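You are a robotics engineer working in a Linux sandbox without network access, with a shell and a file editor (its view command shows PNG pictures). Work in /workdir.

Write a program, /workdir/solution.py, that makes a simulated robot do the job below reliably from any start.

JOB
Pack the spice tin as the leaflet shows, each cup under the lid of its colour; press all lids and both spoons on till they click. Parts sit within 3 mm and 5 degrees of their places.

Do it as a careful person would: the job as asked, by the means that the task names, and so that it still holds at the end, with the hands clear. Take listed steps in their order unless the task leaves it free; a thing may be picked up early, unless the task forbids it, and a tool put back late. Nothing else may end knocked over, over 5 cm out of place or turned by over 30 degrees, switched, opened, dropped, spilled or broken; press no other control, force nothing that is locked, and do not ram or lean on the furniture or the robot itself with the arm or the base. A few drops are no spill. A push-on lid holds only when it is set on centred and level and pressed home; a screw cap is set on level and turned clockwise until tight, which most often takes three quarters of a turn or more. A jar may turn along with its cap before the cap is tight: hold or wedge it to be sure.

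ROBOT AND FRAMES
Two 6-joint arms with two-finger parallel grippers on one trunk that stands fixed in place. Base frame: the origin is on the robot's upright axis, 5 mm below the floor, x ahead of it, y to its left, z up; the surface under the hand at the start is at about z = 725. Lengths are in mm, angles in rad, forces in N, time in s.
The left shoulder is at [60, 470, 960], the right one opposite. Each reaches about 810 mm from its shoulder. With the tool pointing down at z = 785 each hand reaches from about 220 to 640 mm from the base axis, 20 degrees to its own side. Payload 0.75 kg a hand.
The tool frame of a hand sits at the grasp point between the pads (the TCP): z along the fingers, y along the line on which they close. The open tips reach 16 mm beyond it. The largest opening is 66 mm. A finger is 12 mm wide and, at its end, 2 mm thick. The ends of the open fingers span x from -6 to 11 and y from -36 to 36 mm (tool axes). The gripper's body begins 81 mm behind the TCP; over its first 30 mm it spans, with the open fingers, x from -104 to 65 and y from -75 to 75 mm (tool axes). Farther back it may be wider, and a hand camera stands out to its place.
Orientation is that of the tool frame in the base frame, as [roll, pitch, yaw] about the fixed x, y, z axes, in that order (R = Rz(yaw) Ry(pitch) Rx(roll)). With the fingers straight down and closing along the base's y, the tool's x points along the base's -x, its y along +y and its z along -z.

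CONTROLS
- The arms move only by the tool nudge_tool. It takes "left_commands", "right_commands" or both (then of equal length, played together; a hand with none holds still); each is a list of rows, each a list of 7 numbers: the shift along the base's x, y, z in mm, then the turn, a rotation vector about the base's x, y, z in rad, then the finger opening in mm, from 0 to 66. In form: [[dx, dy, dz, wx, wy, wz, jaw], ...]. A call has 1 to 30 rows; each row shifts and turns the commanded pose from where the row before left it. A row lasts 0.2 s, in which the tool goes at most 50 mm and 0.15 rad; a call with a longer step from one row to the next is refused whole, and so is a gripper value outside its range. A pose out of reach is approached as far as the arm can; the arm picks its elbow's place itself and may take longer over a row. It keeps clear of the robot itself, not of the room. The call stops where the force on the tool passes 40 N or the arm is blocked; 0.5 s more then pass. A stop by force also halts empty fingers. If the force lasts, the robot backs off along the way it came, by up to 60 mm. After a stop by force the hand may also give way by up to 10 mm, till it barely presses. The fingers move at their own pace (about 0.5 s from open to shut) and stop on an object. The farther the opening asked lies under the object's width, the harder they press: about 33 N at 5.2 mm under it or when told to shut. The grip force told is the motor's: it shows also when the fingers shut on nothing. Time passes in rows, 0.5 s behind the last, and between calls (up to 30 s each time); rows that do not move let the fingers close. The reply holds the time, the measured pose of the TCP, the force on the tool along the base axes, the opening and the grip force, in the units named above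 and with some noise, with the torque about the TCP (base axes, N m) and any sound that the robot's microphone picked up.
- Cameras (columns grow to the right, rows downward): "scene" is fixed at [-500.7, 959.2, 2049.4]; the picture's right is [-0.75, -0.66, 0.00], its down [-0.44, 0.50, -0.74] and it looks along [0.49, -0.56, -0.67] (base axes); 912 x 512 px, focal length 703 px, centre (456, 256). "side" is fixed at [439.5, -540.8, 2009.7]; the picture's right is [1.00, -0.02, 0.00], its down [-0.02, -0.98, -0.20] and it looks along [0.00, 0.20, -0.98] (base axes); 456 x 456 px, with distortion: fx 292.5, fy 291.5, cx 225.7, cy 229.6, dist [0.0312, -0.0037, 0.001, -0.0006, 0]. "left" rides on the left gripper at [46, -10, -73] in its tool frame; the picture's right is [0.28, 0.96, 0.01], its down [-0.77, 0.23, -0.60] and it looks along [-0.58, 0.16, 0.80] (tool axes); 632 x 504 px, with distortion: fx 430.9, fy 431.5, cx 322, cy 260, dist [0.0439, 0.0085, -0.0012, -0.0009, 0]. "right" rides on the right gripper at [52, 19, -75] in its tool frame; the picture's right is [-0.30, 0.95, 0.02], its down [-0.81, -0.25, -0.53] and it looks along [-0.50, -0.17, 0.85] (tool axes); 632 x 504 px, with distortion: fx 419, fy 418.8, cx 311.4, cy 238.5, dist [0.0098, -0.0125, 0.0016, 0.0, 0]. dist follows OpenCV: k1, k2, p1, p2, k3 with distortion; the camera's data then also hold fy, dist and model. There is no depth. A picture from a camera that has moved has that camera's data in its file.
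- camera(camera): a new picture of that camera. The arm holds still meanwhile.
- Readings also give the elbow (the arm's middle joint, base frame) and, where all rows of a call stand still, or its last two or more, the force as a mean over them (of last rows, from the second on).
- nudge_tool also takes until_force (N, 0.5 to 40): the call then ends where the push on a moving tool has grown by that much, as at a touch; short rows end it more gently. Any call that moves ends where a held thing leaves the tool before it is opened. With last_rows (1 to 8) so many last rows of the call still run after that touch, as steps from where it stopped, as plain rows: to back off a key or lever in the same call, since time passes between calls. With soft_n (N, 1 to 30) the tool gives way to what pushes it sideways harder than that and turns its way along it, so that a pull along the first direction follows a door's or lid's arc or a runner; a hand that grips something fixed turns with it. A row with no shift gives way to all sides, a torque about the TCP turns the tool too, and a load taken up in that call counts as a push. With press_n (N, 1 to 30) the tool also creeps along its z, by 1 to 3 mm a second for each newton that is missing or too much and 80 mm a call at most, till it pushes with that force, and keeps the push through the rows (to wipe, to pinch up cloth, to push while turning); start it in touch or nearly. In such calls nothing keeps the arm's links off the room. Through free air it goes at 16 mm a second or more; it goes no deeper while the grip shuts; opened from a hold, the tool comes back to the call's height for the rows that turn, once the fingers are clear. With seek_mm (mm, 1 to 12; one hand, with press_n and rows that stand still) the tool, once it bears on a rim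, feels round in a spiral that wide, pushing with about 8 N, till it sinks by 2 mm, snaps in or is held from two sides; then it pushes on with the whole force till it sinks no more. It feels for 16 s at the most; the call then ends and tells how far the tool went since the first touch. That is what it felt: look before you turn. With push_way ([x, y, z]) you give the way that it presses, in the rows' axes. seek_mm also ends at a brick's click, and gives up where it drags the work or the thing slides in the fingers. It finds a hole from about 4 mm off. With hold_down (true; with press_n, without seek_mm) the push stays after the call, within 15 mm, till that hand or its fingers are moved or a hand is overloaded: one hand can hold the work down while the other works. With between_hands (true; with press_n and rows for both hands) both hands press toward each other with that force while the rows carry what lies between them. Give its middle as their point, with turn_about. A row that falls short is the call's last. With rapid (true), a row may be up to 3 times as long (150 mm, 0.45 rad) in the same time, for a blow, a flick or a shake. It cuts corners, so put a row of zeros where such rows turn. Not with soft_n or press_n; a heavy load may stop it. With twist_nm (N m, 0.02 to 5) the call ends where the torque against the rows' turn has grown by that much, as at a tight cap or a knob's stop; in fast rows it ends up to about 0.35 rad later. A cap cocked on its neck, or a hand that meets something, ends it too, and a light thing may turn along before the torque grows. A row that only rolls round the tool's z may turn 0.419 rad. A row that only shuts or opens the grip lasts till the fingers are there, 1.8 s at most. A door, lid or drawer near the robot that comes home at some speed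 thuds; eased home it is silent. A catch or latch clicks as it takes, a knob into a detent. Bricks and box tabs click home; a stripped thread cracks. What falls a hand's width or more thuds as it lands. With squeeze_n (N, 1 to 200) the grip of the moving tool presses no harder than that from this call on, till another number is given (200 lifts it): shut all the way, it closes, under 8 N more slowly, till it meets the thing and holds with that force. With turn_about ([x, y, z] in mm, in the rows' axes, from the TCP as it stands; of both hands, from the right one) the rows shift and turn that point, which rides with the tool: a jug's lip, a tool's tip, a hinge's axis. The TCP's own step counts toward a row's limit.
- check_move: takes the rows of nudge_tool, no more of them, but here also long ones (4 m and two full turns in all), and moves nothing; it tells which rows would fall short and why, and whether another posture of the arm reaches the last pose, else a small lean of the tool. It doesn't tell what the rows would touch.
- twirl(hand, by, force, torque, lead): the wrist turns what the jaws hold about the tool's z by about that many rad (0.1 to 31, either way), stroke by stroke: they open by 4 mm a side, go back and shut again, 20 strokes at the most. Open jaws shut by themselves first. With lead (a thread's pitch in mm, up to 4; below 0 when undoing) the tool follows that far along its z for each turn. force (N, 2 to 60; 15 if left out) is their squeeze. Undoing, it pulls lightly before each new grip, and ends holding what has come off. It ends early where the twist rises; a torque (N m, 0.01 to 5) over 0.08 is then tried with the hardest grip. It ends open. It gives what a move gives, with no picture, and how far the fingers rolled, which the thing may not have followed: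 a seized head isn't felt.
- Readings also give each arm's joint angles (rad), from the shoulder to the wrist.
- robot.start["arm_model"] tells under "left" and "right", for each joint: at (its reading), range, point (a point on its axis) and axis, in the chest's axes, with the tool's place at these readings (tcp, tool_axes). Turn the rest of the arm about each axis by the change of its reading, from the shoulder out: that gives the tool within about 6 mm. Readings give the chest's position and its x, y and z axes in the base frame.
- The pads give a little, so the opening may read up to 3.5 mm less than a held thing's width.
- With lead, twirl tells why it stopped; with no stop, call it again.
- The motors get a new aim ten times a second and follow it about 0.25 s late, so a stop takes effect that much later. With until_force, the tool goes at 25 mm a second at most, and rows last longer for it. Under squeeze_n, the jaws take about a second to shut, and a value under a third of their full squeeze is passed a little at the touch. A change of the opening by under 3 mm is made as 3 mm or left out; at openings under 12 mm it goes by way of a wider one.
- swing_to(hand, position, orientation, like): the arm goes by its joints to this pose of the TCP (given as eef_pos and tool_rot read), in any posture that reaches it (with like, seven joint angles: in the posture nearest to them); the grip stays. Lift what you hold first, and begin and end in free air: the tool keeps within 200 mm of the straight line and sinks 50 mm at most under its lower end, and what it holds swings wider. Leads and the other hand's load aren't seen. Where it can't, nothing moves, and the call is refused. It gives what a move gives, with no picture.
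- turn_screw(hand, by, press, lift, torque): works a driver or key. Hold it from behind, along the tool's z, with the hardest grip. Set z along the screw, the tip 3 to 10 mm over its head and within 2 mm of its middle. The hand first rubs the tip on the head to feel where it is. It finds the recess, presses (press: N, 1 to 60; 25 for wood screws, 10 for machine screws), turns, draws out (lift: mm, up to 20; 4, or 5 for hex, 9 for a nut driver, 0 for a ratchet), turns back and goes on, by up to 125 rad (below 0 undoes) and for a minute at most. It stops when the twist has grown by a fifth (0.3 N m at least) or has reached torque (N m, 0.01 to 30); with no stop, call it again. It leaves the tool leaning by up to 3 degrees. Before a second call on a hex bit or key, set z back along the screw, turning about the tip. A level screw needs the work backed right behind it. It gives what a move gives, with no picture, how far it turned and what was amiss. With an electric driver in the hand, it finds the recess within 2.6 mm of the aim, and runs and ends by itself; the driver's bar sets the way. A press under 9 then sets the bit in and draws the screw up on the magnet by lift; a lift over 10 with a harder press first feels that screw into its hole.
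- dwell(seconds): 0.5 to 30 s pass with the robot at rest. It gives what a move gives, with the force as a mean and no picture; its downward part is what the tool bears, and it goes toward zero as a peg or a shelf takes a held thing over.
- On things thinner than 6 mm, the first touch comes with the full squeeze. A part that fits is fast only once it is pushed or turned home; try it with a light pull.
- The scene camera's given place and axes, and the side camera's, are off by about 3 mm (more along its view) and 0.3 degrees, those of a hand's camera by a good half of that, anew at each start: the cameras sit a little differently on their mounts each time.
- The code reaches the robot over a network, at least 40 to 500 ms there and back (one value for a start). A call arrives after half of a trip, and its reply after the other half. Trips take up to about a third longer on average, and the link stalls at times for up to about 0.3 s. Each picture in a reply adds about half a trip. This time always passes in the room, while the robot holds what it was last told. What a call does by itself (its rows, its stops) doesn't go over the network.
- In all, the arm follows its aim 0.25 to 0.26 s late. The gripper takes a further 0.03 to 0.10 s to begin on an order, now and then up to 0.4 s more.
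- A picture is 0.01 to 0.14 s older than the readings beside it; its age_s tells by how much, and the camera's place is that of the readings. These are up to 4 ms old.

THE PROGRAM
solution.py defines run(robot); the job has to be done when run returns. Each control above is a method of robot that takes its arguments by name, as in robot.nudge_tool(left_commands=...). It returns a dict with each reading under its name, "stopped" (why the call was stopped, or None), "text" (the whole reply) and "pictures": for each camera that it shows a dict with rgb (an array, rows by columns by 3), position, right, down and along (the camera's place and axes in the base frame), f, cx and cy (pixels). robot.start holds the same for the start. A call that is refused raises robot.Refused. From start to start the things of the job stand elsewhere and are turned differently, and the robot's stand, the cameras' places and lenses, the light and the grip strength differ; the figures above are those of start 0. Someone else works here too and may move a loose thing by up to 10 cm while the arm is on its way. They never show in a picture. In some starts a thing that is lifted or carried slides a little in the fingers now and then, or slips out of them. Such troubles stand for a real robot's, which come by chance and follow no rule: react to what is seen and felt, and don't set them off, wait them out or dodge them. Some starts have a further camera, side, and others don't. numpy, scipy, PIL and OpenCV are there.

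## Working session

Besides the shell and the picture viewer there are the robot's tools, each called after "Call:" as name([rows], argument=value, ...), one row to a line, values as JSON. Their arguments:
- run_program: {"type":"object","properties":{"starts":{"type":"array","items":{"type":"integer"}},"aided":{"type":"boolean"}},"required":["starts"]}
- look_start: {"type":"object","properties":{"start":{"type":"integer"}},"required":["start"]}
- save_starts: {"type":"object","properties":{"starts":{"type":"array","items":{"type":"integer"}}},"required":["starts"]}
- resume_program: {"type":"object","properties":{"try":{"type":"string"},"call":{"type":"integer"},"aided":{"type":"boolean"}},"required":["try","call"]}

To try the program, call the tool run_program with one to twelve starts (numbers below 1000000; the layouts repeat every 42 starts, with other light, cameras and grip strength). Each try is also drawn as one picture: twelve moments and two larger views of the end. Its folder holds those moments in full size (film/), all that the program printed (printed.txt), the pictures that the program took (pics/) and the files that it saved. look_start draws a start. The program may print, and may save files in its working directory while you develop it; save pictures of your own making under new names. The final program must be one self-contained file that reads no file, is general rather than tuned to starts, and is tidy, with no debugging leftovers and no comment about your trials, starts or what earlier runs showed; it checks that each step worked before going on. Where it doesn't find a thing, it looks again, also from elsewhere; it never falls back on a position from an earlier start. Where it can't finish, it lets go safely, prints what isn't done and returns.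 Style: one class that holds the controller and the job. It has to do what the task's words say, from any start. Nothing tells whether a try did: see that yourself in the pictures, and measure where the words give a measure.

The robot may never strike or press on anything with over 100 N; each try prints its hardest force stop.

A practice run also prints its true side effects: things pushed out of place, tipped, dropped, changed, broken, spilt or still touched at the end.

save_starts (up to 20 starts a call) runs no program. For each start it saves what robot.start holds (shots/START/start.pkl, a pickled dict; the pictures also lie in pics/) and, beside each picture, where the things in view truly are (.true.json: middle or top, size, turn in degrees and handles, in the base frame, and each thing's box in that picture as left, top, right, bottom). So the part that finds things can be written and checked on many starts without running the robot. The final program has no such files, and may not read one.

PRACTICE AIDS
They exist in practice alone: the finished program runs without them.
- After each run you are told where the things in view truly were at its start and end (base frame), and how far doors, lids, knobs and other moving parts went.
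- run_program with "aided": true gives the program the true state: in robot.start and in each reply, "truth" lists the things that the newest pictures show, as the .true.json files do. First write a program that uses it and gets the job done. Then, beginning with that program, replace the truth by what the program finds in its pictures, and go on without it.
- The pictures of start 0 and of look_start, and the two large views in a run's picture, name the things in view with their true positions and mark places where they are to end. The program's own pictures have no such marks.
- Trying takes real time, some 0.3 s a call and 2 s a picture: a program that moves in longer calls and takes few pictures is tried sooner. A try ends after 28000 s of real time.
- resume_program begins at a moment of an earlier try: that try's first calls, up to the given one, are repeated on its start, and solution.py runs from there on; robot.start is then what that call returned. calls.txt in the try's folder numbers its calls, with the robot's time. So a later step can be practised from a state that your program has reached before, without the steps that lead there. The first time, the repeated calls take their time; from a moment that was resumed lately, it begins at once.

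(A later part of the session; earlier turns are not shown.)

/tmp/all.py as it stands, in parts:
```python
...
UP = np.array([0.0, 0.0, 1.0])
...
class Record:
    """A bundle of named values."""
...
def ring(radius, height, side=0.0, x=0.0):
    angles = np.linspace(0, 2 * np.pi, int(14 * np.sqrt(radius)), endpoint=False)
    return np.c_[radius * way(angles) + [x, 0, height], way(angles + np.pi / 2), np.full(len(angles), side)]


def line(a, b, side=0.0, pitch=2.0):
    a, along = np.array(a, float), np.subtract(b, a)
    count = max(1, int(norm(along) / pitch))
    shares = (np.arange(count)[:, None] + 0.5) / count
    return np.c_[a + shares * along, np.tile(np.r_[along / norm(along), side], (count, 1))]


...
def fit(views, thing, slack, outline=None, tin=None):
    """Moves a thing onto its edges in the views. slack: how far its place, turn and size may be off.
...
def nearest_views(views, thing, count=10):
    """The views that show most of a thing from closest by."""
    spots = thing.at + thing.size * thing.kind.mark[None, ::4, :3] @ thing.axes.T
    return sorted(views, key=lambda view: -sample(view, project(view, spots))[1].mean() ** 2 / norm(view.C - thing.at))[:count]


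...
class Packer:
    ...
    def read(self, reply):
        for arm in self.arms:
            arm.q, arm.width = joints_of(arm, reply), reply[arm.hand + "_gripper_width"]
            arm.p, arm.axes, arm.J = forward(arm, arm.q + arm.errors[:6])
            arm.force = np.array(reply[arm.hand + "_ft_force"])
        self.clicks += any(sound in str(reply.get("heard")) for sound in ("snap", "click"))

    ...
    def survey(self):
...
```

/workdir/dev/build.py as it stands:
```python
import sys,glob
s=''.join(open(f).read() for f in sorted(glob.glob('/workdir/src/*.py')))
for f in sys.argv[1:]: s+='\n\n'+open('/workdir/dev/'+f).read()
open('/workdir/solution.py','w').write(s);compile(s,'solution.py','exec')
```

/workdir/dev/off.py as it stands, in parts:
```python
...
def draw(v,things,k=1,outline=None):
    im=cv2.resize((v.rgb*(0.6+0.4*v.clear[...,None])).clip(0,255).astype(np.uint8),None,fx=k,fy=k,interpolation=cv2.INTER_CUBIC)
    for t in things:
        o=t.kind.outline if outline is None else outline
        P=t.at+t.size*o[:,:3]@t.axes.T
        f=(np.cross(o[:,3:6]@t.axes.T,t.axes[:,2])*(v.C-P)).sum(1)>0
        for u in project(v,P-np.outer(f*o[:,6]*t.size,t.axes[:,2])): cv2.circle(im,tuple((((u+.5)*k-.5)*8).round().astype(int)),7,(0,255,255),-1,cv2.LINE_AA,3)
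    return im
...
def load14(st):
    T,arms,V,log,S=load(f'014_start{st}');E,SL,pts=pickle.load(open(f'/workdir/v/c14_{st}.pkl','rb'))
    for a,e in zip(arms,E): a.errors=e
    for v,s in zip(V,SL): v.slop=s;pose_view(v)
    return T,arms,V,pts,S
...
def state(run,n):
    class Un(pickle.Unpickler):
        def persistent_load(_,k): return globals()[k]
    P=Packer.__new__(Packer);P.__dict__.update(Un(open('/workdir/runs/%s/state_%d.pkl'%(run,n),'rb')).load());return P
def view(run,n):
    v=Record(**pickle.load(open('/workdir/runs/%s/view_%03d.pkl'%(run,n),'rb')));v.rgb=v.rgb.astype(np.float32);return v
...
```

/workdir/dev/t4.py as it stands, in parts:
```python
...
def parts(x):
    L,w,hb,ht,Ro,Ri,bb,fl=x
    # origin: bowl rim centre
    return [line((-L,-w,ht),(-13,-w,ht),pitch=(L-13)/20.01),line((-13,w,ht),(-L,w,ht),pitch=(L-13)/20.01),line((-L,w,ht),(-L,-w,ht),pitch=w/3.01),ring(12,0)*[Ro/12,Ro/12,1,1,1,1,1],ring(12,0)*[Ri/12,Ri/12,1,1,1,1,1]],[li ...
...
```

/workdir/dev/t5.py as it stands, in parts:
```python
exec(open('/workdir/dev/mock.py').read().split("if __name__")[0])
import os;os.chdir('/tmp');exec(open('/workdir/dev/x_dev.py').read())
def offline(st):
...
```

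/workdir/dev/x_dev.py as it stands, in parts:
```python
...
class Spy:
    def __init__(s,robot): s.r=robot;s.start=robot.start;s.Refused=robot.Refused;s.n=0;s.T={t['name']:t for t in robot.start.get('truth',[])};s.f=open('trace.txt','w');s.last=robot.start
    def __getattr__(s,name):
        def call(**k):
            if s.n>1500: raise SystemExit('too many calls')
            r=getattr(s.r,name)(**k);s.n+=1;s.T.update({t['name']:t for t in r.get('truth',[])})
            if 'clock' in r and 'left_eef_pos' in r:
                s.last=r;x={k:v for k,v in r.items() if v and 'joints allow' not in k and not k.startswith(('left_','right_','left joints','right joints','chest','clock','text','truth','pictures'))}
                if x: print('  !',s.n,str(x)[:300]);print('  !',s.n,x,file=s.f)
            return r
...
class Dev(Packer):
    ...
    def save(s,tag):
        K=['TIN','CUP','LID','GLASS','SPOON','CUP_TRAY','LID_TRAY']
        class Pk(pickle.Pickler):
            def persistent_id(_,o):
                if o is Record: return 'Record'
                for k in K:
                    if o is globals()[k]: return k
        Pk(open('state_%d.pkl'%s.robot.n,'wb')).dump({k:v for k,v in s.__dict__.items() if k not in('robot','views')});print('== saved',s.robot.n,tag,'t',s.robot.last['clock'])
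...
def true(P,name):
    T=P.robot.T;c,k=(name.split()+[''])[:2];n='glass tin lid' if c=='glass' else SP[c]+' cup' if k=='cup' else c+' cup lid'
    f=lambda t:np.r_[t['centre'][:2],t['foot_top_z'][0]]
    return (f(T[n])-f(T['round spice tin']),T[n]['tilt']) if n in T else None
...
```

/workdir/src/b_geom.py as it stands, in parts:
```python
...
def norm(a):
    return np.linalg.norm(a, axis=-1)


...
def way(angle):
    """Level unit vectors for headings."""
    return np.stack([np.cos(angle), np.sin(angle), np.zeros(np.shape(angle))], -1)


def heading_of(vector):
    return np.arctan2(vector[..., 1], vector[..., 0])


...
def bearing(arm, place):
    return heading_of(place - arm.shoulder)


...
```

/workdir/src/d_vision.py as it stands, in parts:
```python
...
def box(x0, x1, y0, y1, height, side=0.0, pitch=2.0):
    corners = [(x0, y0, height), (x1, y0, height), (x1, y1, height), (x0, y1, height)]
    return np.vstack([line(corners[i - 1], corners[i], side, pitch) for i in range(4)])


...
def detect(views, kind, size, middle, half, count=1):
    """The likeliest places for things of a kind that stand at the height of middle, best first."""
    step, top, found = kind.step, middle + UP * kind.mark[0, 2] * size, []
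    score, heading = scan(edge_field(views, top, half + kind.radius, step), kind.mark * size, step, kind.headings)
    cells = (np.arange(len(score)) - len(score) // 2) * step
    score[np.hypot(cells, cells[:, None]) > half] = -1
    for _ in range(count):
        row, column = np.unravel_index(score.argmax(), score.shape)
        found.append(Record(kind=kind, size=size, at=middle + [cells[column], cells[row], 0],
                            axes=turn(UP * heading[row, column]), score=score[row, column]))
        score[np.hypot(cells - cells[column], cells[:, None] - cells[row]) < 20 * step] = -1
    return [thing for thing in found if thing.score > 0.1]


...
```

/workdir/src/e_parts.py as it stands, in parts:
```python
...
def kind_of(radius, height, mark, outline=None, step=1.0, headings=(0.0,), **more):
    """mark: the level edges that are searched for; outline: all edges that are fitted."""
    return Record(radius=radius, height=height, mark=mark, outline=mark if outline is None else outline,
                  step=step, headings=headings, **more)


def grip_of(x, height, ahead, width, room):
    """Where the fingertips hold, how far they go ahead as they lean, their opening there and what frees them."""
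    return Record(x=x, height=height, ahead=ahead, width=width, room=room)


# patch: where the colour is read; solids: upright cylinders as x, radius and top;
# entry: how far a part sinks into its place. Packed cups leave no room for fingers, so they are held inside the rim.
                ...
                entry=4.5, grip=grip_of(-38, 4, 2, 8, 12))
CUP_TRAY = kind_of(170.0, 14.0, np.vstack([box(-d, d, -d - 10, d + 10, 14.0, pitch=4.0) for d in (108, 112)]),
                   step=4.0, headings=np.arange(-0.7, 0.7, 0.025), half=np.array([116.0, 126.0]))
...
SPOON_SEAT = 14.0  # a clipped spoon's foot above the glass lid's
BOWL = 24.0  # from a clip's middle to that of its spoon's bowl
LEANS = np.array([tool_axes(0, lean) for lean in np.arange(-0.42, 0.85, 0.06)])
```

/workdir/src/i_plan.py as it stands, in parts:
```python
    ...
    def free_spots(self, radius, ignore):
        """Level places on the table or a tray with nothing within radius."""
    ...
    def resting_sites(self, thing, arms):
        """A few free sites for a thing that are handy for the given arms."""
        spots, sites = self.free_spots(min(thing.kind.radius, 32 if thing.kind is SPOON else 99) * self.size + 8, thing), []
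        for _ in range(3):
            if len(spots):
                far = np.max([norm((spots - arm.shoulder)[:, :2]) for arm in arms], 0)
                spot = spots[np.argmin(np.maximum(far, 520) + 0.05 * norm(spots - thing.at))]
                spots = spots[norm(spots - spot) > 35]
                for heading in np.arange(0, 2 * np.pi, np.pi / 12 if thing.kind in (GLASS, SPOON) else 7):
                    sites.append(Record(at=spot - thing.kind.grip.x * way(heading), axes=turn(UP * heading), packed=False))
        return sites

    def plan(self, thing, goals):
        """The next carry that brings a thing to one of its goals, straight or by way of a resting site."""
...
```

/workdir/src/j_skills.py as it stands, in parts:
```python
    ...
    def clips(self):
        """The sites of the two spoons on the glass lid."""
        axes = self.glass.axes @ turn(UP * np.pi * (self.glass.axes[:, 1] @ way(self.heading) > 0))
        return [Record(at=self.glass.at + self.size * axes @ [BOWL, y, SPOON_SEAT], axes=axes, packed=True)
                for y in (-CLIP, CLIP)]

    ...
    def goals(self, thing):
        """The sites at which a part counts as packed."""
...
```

View /workdir/v/a.png

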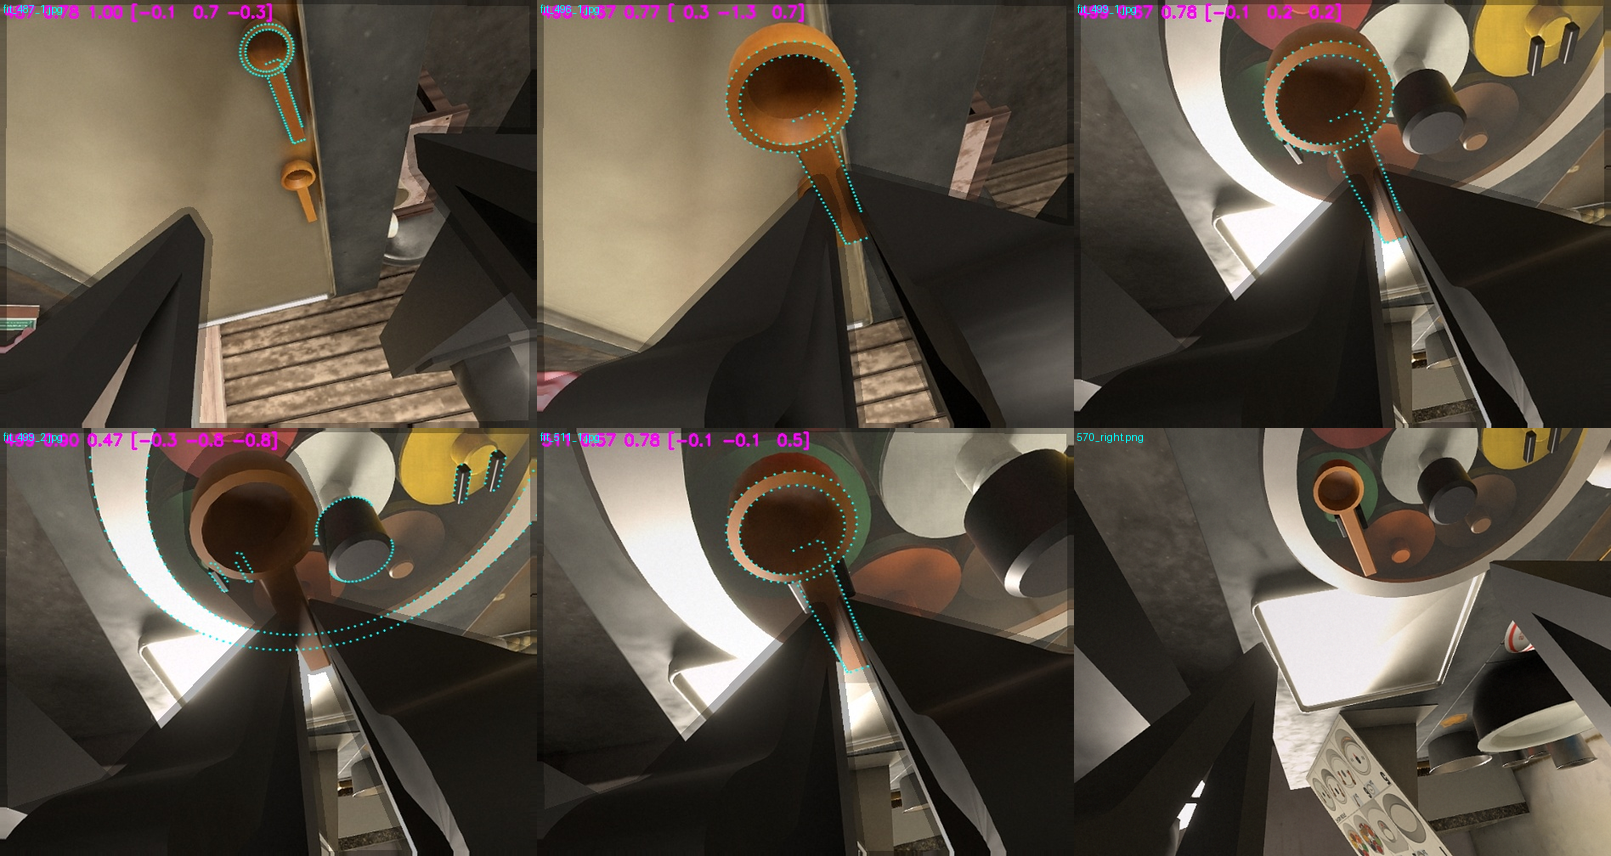

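```bash
cd /workdir && cat > /tmp/t.py <<'E'
exec(open('/workdir/dev/off.py').read())
P=state('028_start35',505);a=P.right;t=a.load;ims=[]
for n in (496,505,513):
    v=view('028_start35',n);v.clear[:]=1;t.at,t.axes=v.p+v.axes@a.hold,v.axes@a.hold_axes
    im=draw(v,[t],3)[30:930,580:1260];ims.append(np.clip(255*(im/255.)**.6,0,255).astype(np.uint8))
cv2.imwrite('v/a.png',np.hstack(ims)[...,::-1])
print(a.hold,a.hold_axes)
import json
E
python /tmp/t.py; ls runs/028_start35/pics
```

```text
[39.74 -0.03  3.75] [[ 0.91 -0.02 -0.41]
 [-0.02 -1.    0.  ]
 [-0.41  0.   -0.91]]
536_left.json
536_left.png
539_right.json
539_right.png
548_right.json
548_right.png
551_right.json
551_right.png
558_right.json
558_right.png
564_right.json
564_right.png
566_right.json
566_right.png
570_right.json
570_right.png
```

View /workdir/v/a.png

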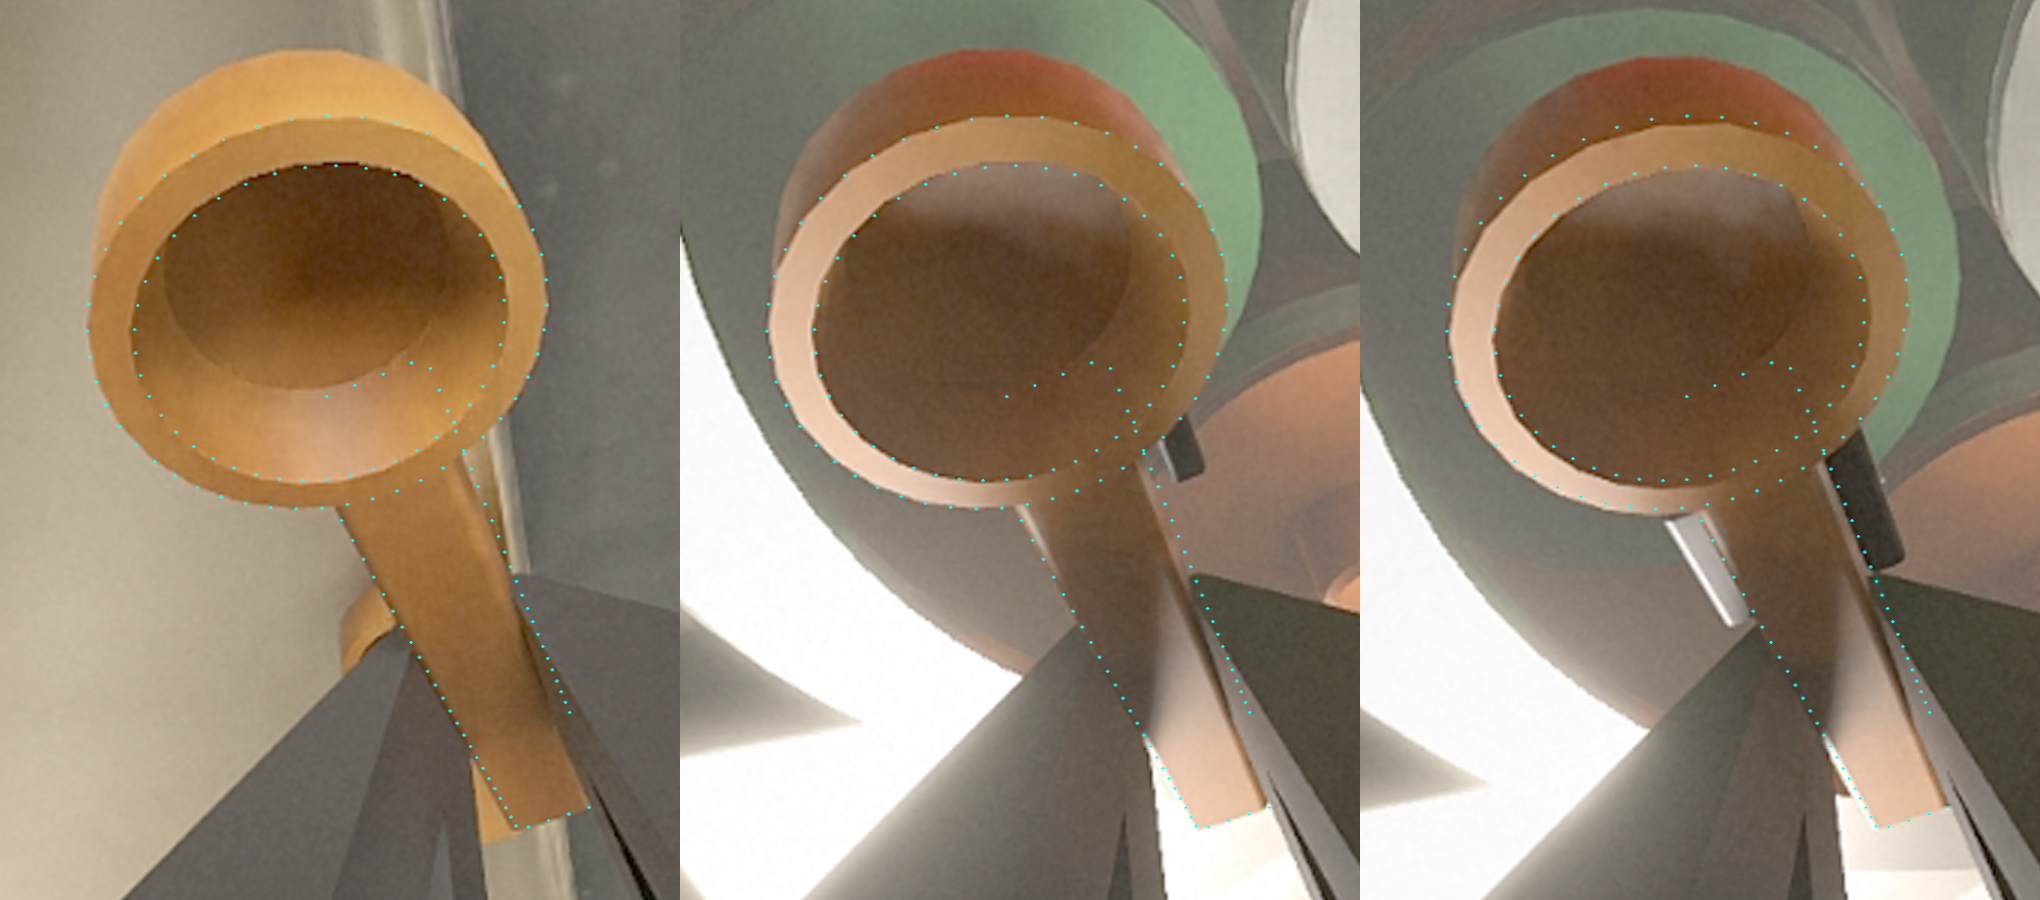

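```bash
cd /workdir && cat > /tmp/t.py <<'E'
exec(open('/workdir/dev/off.py').read())
P=state('028_start35',505);a=P.right;t=a.load
V=[view('028_start35',n) for n in (496,505,513)]
Q=state('026_start35',484);v0=view('028_start35',487);s0=Q.spoons[0];v1=view('028_start35',517);s1=state('028_start35',517).spoons[0]
S=[]
for st in (2,11,24):
    T,arms,W,pts,_=load14(st);R=state(f'014_start{st}',0)
    for s in R.spoons: S.append((nearest_views(W,s,5),s))
    del W
S+=[([v0],s0),([v1],s1)]
def ol(w,top,side,end): return np.vstack([line((end+1,-w,top),(-16,-w,top),side),line((-16,w,top),(end+1,w,top),side),line((end,w-.5,top),(end,-w+.5,top),side,1),ring(11.9,10.5),ring(9.8,10.5)])
res=[]
for w,top,bot,end in product((3.5,3.75,4.0),(9.2,9.7,10.2),(0.3,1.2,2.5),(-60,)):
    o=ol(w,top,top-bot,end);r=[]
    for v in V:
        t.at,t.axes=v.p+v.axes@a.hold,v.axes@a.hold_axes;r.append(fit([v],t,[1.5,1.5,1.5,.025,.025,.015,0],o)[0])
    for vs,s in S: r.append(fit(vs,copy.copy(s),[1.5,1.5,1,0,0,.02,0],o)[0])
    res.append((np.mean(r),w,top,bot,end,np.array(r)))
for r in sorted(res,key=lambda r:-r[0])[:10]: print(*r)
E
python /tmp/t.py
```

```text
0.8274792402504868 3.75 9.7 0.3 -60 [0.94 0.86 0.87 0.86 0.79 0.84 0.61 0.82 0.71 0.92 0.88]
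0.8245573770048368 3.75 10.2 0.3 -60 [0.92 0.88 0.83 0.87 0.8  0.84 0.61 0.82 0.73 0.91 0.86]
0.8215979510903931 4.0 10.2 1.2 -60 [0.93 0.88 0.88 0.88 0.81 0.85 0.6  0.8  0.75 0.82 0.84]
0.8203425551966862 3.75 9.2 0.3 -60 [0.94 0.93 0.85 0.83 0.76 0.85 0.61 0.76 0.67 0.92 0.9 ]
0.8168222736947858 4.0 9.7 1.2 -60 [0.94 0.85 0.88 0.88 0.8  0.85 0.6  0.77 0.74 0.83 0.86]
0.8165833966169923 3.75 10.2 1.2 -60 [0.91 0.87 0.83 0.88 0.77 0.84 0.6  0.78 0.7  0.91 0.89]
0.8160828122075745 3.75 9.7 1.2 -60 [0.92 0.85 0.86 0.87 0.77 0.84 0.6  0.76 0.69 0.92 0.9 ]
0.8150394198279226 3.75 9.2 1.2 -60 [0.94 0.94 0.86 0.83 0.73 0.84 0.61 0.74 0.65 0.92 0.91]
0.8147066234587675 3.75 10.2 2.5 -60 [0.92 0.89 0.84 0.84 0.75 0.84 0.6  0.77 0.7  0.92 0.9 ]
0.8142103465148451 3.75 9.7 2.5 -60 [0.95 0.86 0.86 0.83 0.74 0.83 0.58 0.75 0.7  0.93 0.92]
```

```bash
cd /workdir && cp -r src /workdir/v/src_028 && python - <<'E'
def sub(f,*pairs):
    s=open(f).read()
    for a,b in pairs:
        assert s.count(a)==1,(f,a,s.count(a)); s=s.replace(a,b)
    open(f,'w').write(s)
sub('src/d_vision.py',("< 20 * step] = -1","< 1.35 * kind.radius] = -1"))
s=open('src/e_parts.py').read()
a=s.index('# patch: where');b=s.index('CUP_TRAY =')
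s=s[:a]+'''def drum(radius, foot, top, x=0.0):
    """The corners of an upright cylinder."""
    return np.vstack([ring(radius, z, x=x)[:, :3] for z in (foot, top)])


# patch: where the colour is read; solids: upright cylinders as x, radius and top; opaque: convex pieces;
# entry: how far a part sinks into its place. Packed cups leave no room for fingers, so they are held inside the rim.
BORE = 83.2
RING = 55.3  # from the tin's middle to that of an outer cup
CLIP = 49.6  # from the glass lid's middle to that of a clip
CLIPS = np.vstack([box(-6.7, 6.7, y - 1.4, y + 1.4, 18.4, 4.0)
                   for y in (-CLIP - 5.85, -CLIP + 5.85, CLIP - 5.85, CLIP + 5.85)])
FRAME = [np.array([radius * way(angle + step) + UP * z for radius in (73, 92) for step in (0, np.pi / 12) for z in (8, 14)])
         for angle in np.arange(24) * np.pi / 12]
HANDLE = np.vstack([line((-35, -3.85, 10), (8, -3.85, 10), 9.2), line((8, 3.85, 10), (-35, 3.85, 10), 9.2),
                    line((-36, 3.3, 10), (-36, -3.3, 10), 9.2, 1.0)])
TIN = kind_of(86.5, 58.0, ring(85.8, 57.2), np.vstack([ring(85.8, 57.2), ring(BORE, 57.2)]), 2.0,
              patch=ring(30.0, 3.0), solids=[(0, 86.5, 58.0)])
CUP = kind_of(26.8, 36.0, ring(24.1, 36.0), np.vstack([ring(24.1, 36.0), ring(26.8, 36.0)]),
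              patch=ring(9.0, 27.0), solids=[(0, 26.8, 36.0)], opaque=[drum(26.8, 0, 36)],
              entry=36.0, grip=grip_of(0, 31, 14, 39, -13))
LID = kind_of(26.5, 19.0, ring(26.5, 7.0), np.vstack([ring(26.45, 7.3, 1.0), ring(6.3, 18.4)]),
              patch=ring(20.0, 7.3), solids=[(0, 26.5, 7.3), (0, 6.5, 19.0)], opaque=[drum(26.5, 0, 7.3)],
              entry=4.0, grip=grip_of(0, 11, 4, 13, 14))
GLASS = kind_of(91.0, 35.0, np.vstack([ring(73.0, 14.0), ring(88.2, 14.0)]),
                np.vstack([ring(73.0, 14.0), ring(88.2, 14.0), ring(11.8, 33.7, 19.5), CLIPS]), 2.0,
                patch=ring(80.0, 14.0), solids=[(0, 91.0, 14.0), (0, 12.0, 35.0)], opaque=FRAME + [drum(12, 14, 35)],
                entry=10.0, grip=grip_of(0, 21, 6, 24, 14))
GLASS_CLIPS = kind_of(60.0, 18.4, CLIPS, headings=np.arange(0, np.pi, 0.025))
SPOON = kind_of(36.0, 10.5, np.vstack([HANDLE, ring(11.9, 10.5, x=24), ring(9.8, 10.5, x=24)]),
                headings=np.arange(0, 2 * np.pi, 0.04), patch=line((-33, 0, 10), (10, 0, 10)),
                solids=[(24, 12.0, 10.5)] + [(x, 4.5, 10.0) for x in range(-32, 12, 6)],
                opaque=[drum(12, 0, 10.5, 24), np.vstack([HANDLE[:, :3], HANDLE[:, :3] * [1, 1, 0]])],
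                entry=4.5, grip=grip_of(-14, 4, 2, 8, 12))
'''+s[b:]
s=s.replace("\nBOWL = 24.0  # from a clip's middle to that of its spoon's bowl","")
open('src/e_parts.py','w').write(s)
sub('src/i_plan.py',("self.free_spots(min(thing.kind.radius, 32 if thing.kind is SPOON else 99) * self.size + 8, thing)","self.free_spots(thing.kind.radius * self.size + 8, thing)"),
 ("Record(at=spot - thing.kind.grip.x * way(heading), ","Record(at=spot, "))
sub('src/j_skills.py',("[BOWL, y, SPOON_SEAT]","[0, y, SPOON_SEAT]"))
E
cat > dev/t6.py <<'E'
exec(open('/workdir/dev/off.py').read())
def old(run,n):
    P=state(run,n)
    for s in P.spoons: s.at=s.at-24*P.size*s.axes[:,0]
    for a in P.arms: a.limits=a.limits+[[-.08],[.08]];a.limits[0,2]=a.straight+.25
    for t in P.parts: t.packed=False
    P.tin.packed=True
    return P
def dry(P):
    o=[]
    for t in P.cups+P.lids+[P.glass]+P.spoons:
        s=''
        for _ in range(4):
            c=P.plan(t,P.goals(t));s+='%s%.0f/%.2f'%(c.arm.hand[0],c.cost,np.arccos(-c.take[2,2]))
            t.at,t.axes,t.packed=c.site.at,c.site.axes,c.site.packed
            if t.packed: break
            s+='>'
        o.append(s)
    print('  ',*o[:7]);print('  ',*o[7:14]);print('  ',*o[14:])
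if __name__=='__main__':
  for run,n in (('016_start35',66),('014_start2',0),('014_start11',0),('014_start24',0),('014_start27',0)):
    for shift in (0,40):
        P=old(run,n);d=[norm((P.tin.at-a.shoulder)[:2]) for a in P.arms];a=P.arms[np.argmin(d)]
        if shift and min(d)<600: continue
        P.tin.at=P.tin.at-[shift,0,0]
        P.heading=bearing(a,P.tin.at)+np.pi/2;print(run,np.round(d),shift,[round(np.degrees(heading_of(s.axes[:,0]))) for s in P.spoons]);dry(P)
E
python dev/t6.py
```

```text
016_start35 [501. 601.] 0 [-79, -82]
   r0/0.00 r0/0.06 r0/0.00 r0/0.00 r0/0.00 r0/0.06 r0/0.06
   l1/0.24 l0/0.06 l1/0.24 l3/0.48 l2/0.48 l1/0.30 l0/0.06
   l1/0.30 l1/0.06 l11/0.30>r6/0.48
014_start2 [454. 773.] 0 [-106, 68]
   r0/0.00 r0/0.00 r0/0.00 r0/0.00 r0/0.06 r0/0.06 r0/0.06
   l5/0.36>r0/0.00 l5/0.36>r0/0.00 l5/0.36>r0/0.00 l5/0.36>r0/0.00 l5/0.36>r0/0.00 l5/0.36>r0/0.00 l6/0.42>r0/0.00
   r1/0.36 r1/0.06 l7/0.30>r2/0.12
014_start11 [477. 579.] 0 [94, -82]
   r0/0.00 r0/0.12 r0/0.24 r0/0.00 r0/0.00 r0/0.00 r0/0.00
   l1/0.18 l0/0.00 l1/0.18 l2/0.42 l2/0.42 l1/0.18 l0/0.00
   l0/0.18 r566/0.54>r0/0.00 r527/0.54>r0/0.00
014_start24 [645. 763.] 0 [80, -100]
   r2/0.48 r9/0.54 r2/0.24 r2/0.30 r10/0.54 r11/0.60 r14/0.60
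   l7/0.30>r2/0.48 l7/0.30>r2/0.48 l6/0.30>r1/0.30 l6/0.30>r1/0.30 l7/0.30>r2/0.42 l12/0.30>r7/0.54 l12/0.36>r7/0.54
   rinf/0.42 l15/0.30>r8/0.48 l15/0.42>r8/0.42
014_start24 [645. 763.] 40 [80, -100]
   r1/0.30 r5/0.48 r0/0.12 r0/0.18 r5/0.48 r3/0.48 r5/0.48
   l6/0.30>r1/0.30 l6/0.30>r1/0.30 l6/0.30>r1/0.30 l6/0.30>r1/0.30 l6/0.30>r1/0.30 l7/0.18>r3/0.48 l8/0.36>r3/0.48
   l83/0.30>l78/0.84 l16/0.36>r8/0.42 l17/0.24>r8/0.42
014_start27 [583. 734.] 0 [106, -80]
   r0/0.18 r2/0.42 r0/0.00 r2/0.24 r2/0.36 r2/0.42 r2/0.42
   l7/0.36>r2/0.36 l6/0.54 l7/0.36>r2/0.36 l7/0.30>r2/0.36 l7/0.30>r2/0.36 l7/0.36>r2/0.42 l7/0.36>r2/0.42
   l83/0.36>l78/0.84 rinf/0.42 rinf/0.42
```

```bash
cd /workdir && df -h . | tail -1; du -sh runs; cat > dev/x_surv2.py <<'E'
def keep(P):
    V=[]
    for v in P.views:
        d={k:v.__dict__[k] for k in ('K','slop','q','width','p','axes','C','R','J')};d['hand']=v.arm.hand
        d['rgb']=cv2.imencode('.png',v.rgb.clip(0,255).round().astype(np.uint8))[1];d['clear']=cv2.imencode('.png',v.clear)[1];V.append(d)
    pickle.dump((V,P.robot.T,P.robot.spoons),open('views.pkl','wb'))
def run(robot):
    P=Dev(Spy(robot));t=time.process_time()
    try: P.survey()
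    finally: keep(P)
    P.save('survey')
    e=[(t.at-P.tin.at)-true(P,t.name)[0] for t in P.parts[:15] if true(P,t.name)]
    print('size %.3f cpu %.0f'%(P.size,time.process_time()-t),'max err',np.abs(e).max(0),len(e),'spoons',np.array([[s.score,s.support] for s in P.spoons]).ravel()*10,np.array([min([norm((s.at-P.tin.at-np.array(u['centre'])+P.robot.T['round spice tin']['centre'])[:2]) for u in P.robot.spoons] or [-1]) for s in P.spoons]))
E
python - <<'E'
s=open('/workdir/dev/x_dev.py').read()
s=s.replace("s.last=robot.start\n","s.last=robot.start;s.spoons=[]\n")
s=s.replace("            if 'clock' in r and","""            for t in r.get('truth',[]):
                if 'spoon' in t['name']: s.spoons=[u for u in s.spoons if norm(np.subtract(u['centre'],t['centre']))>3]+[t]
            if 'clock' in r and""")
open('/workdir/dev/x_dev.py','w').write(s)
E
python dev/build.py x_dev.py x_surv2.py
```

```text
/dev/vda        252G  3.8G   78G   5% /
1.5G	runs
```

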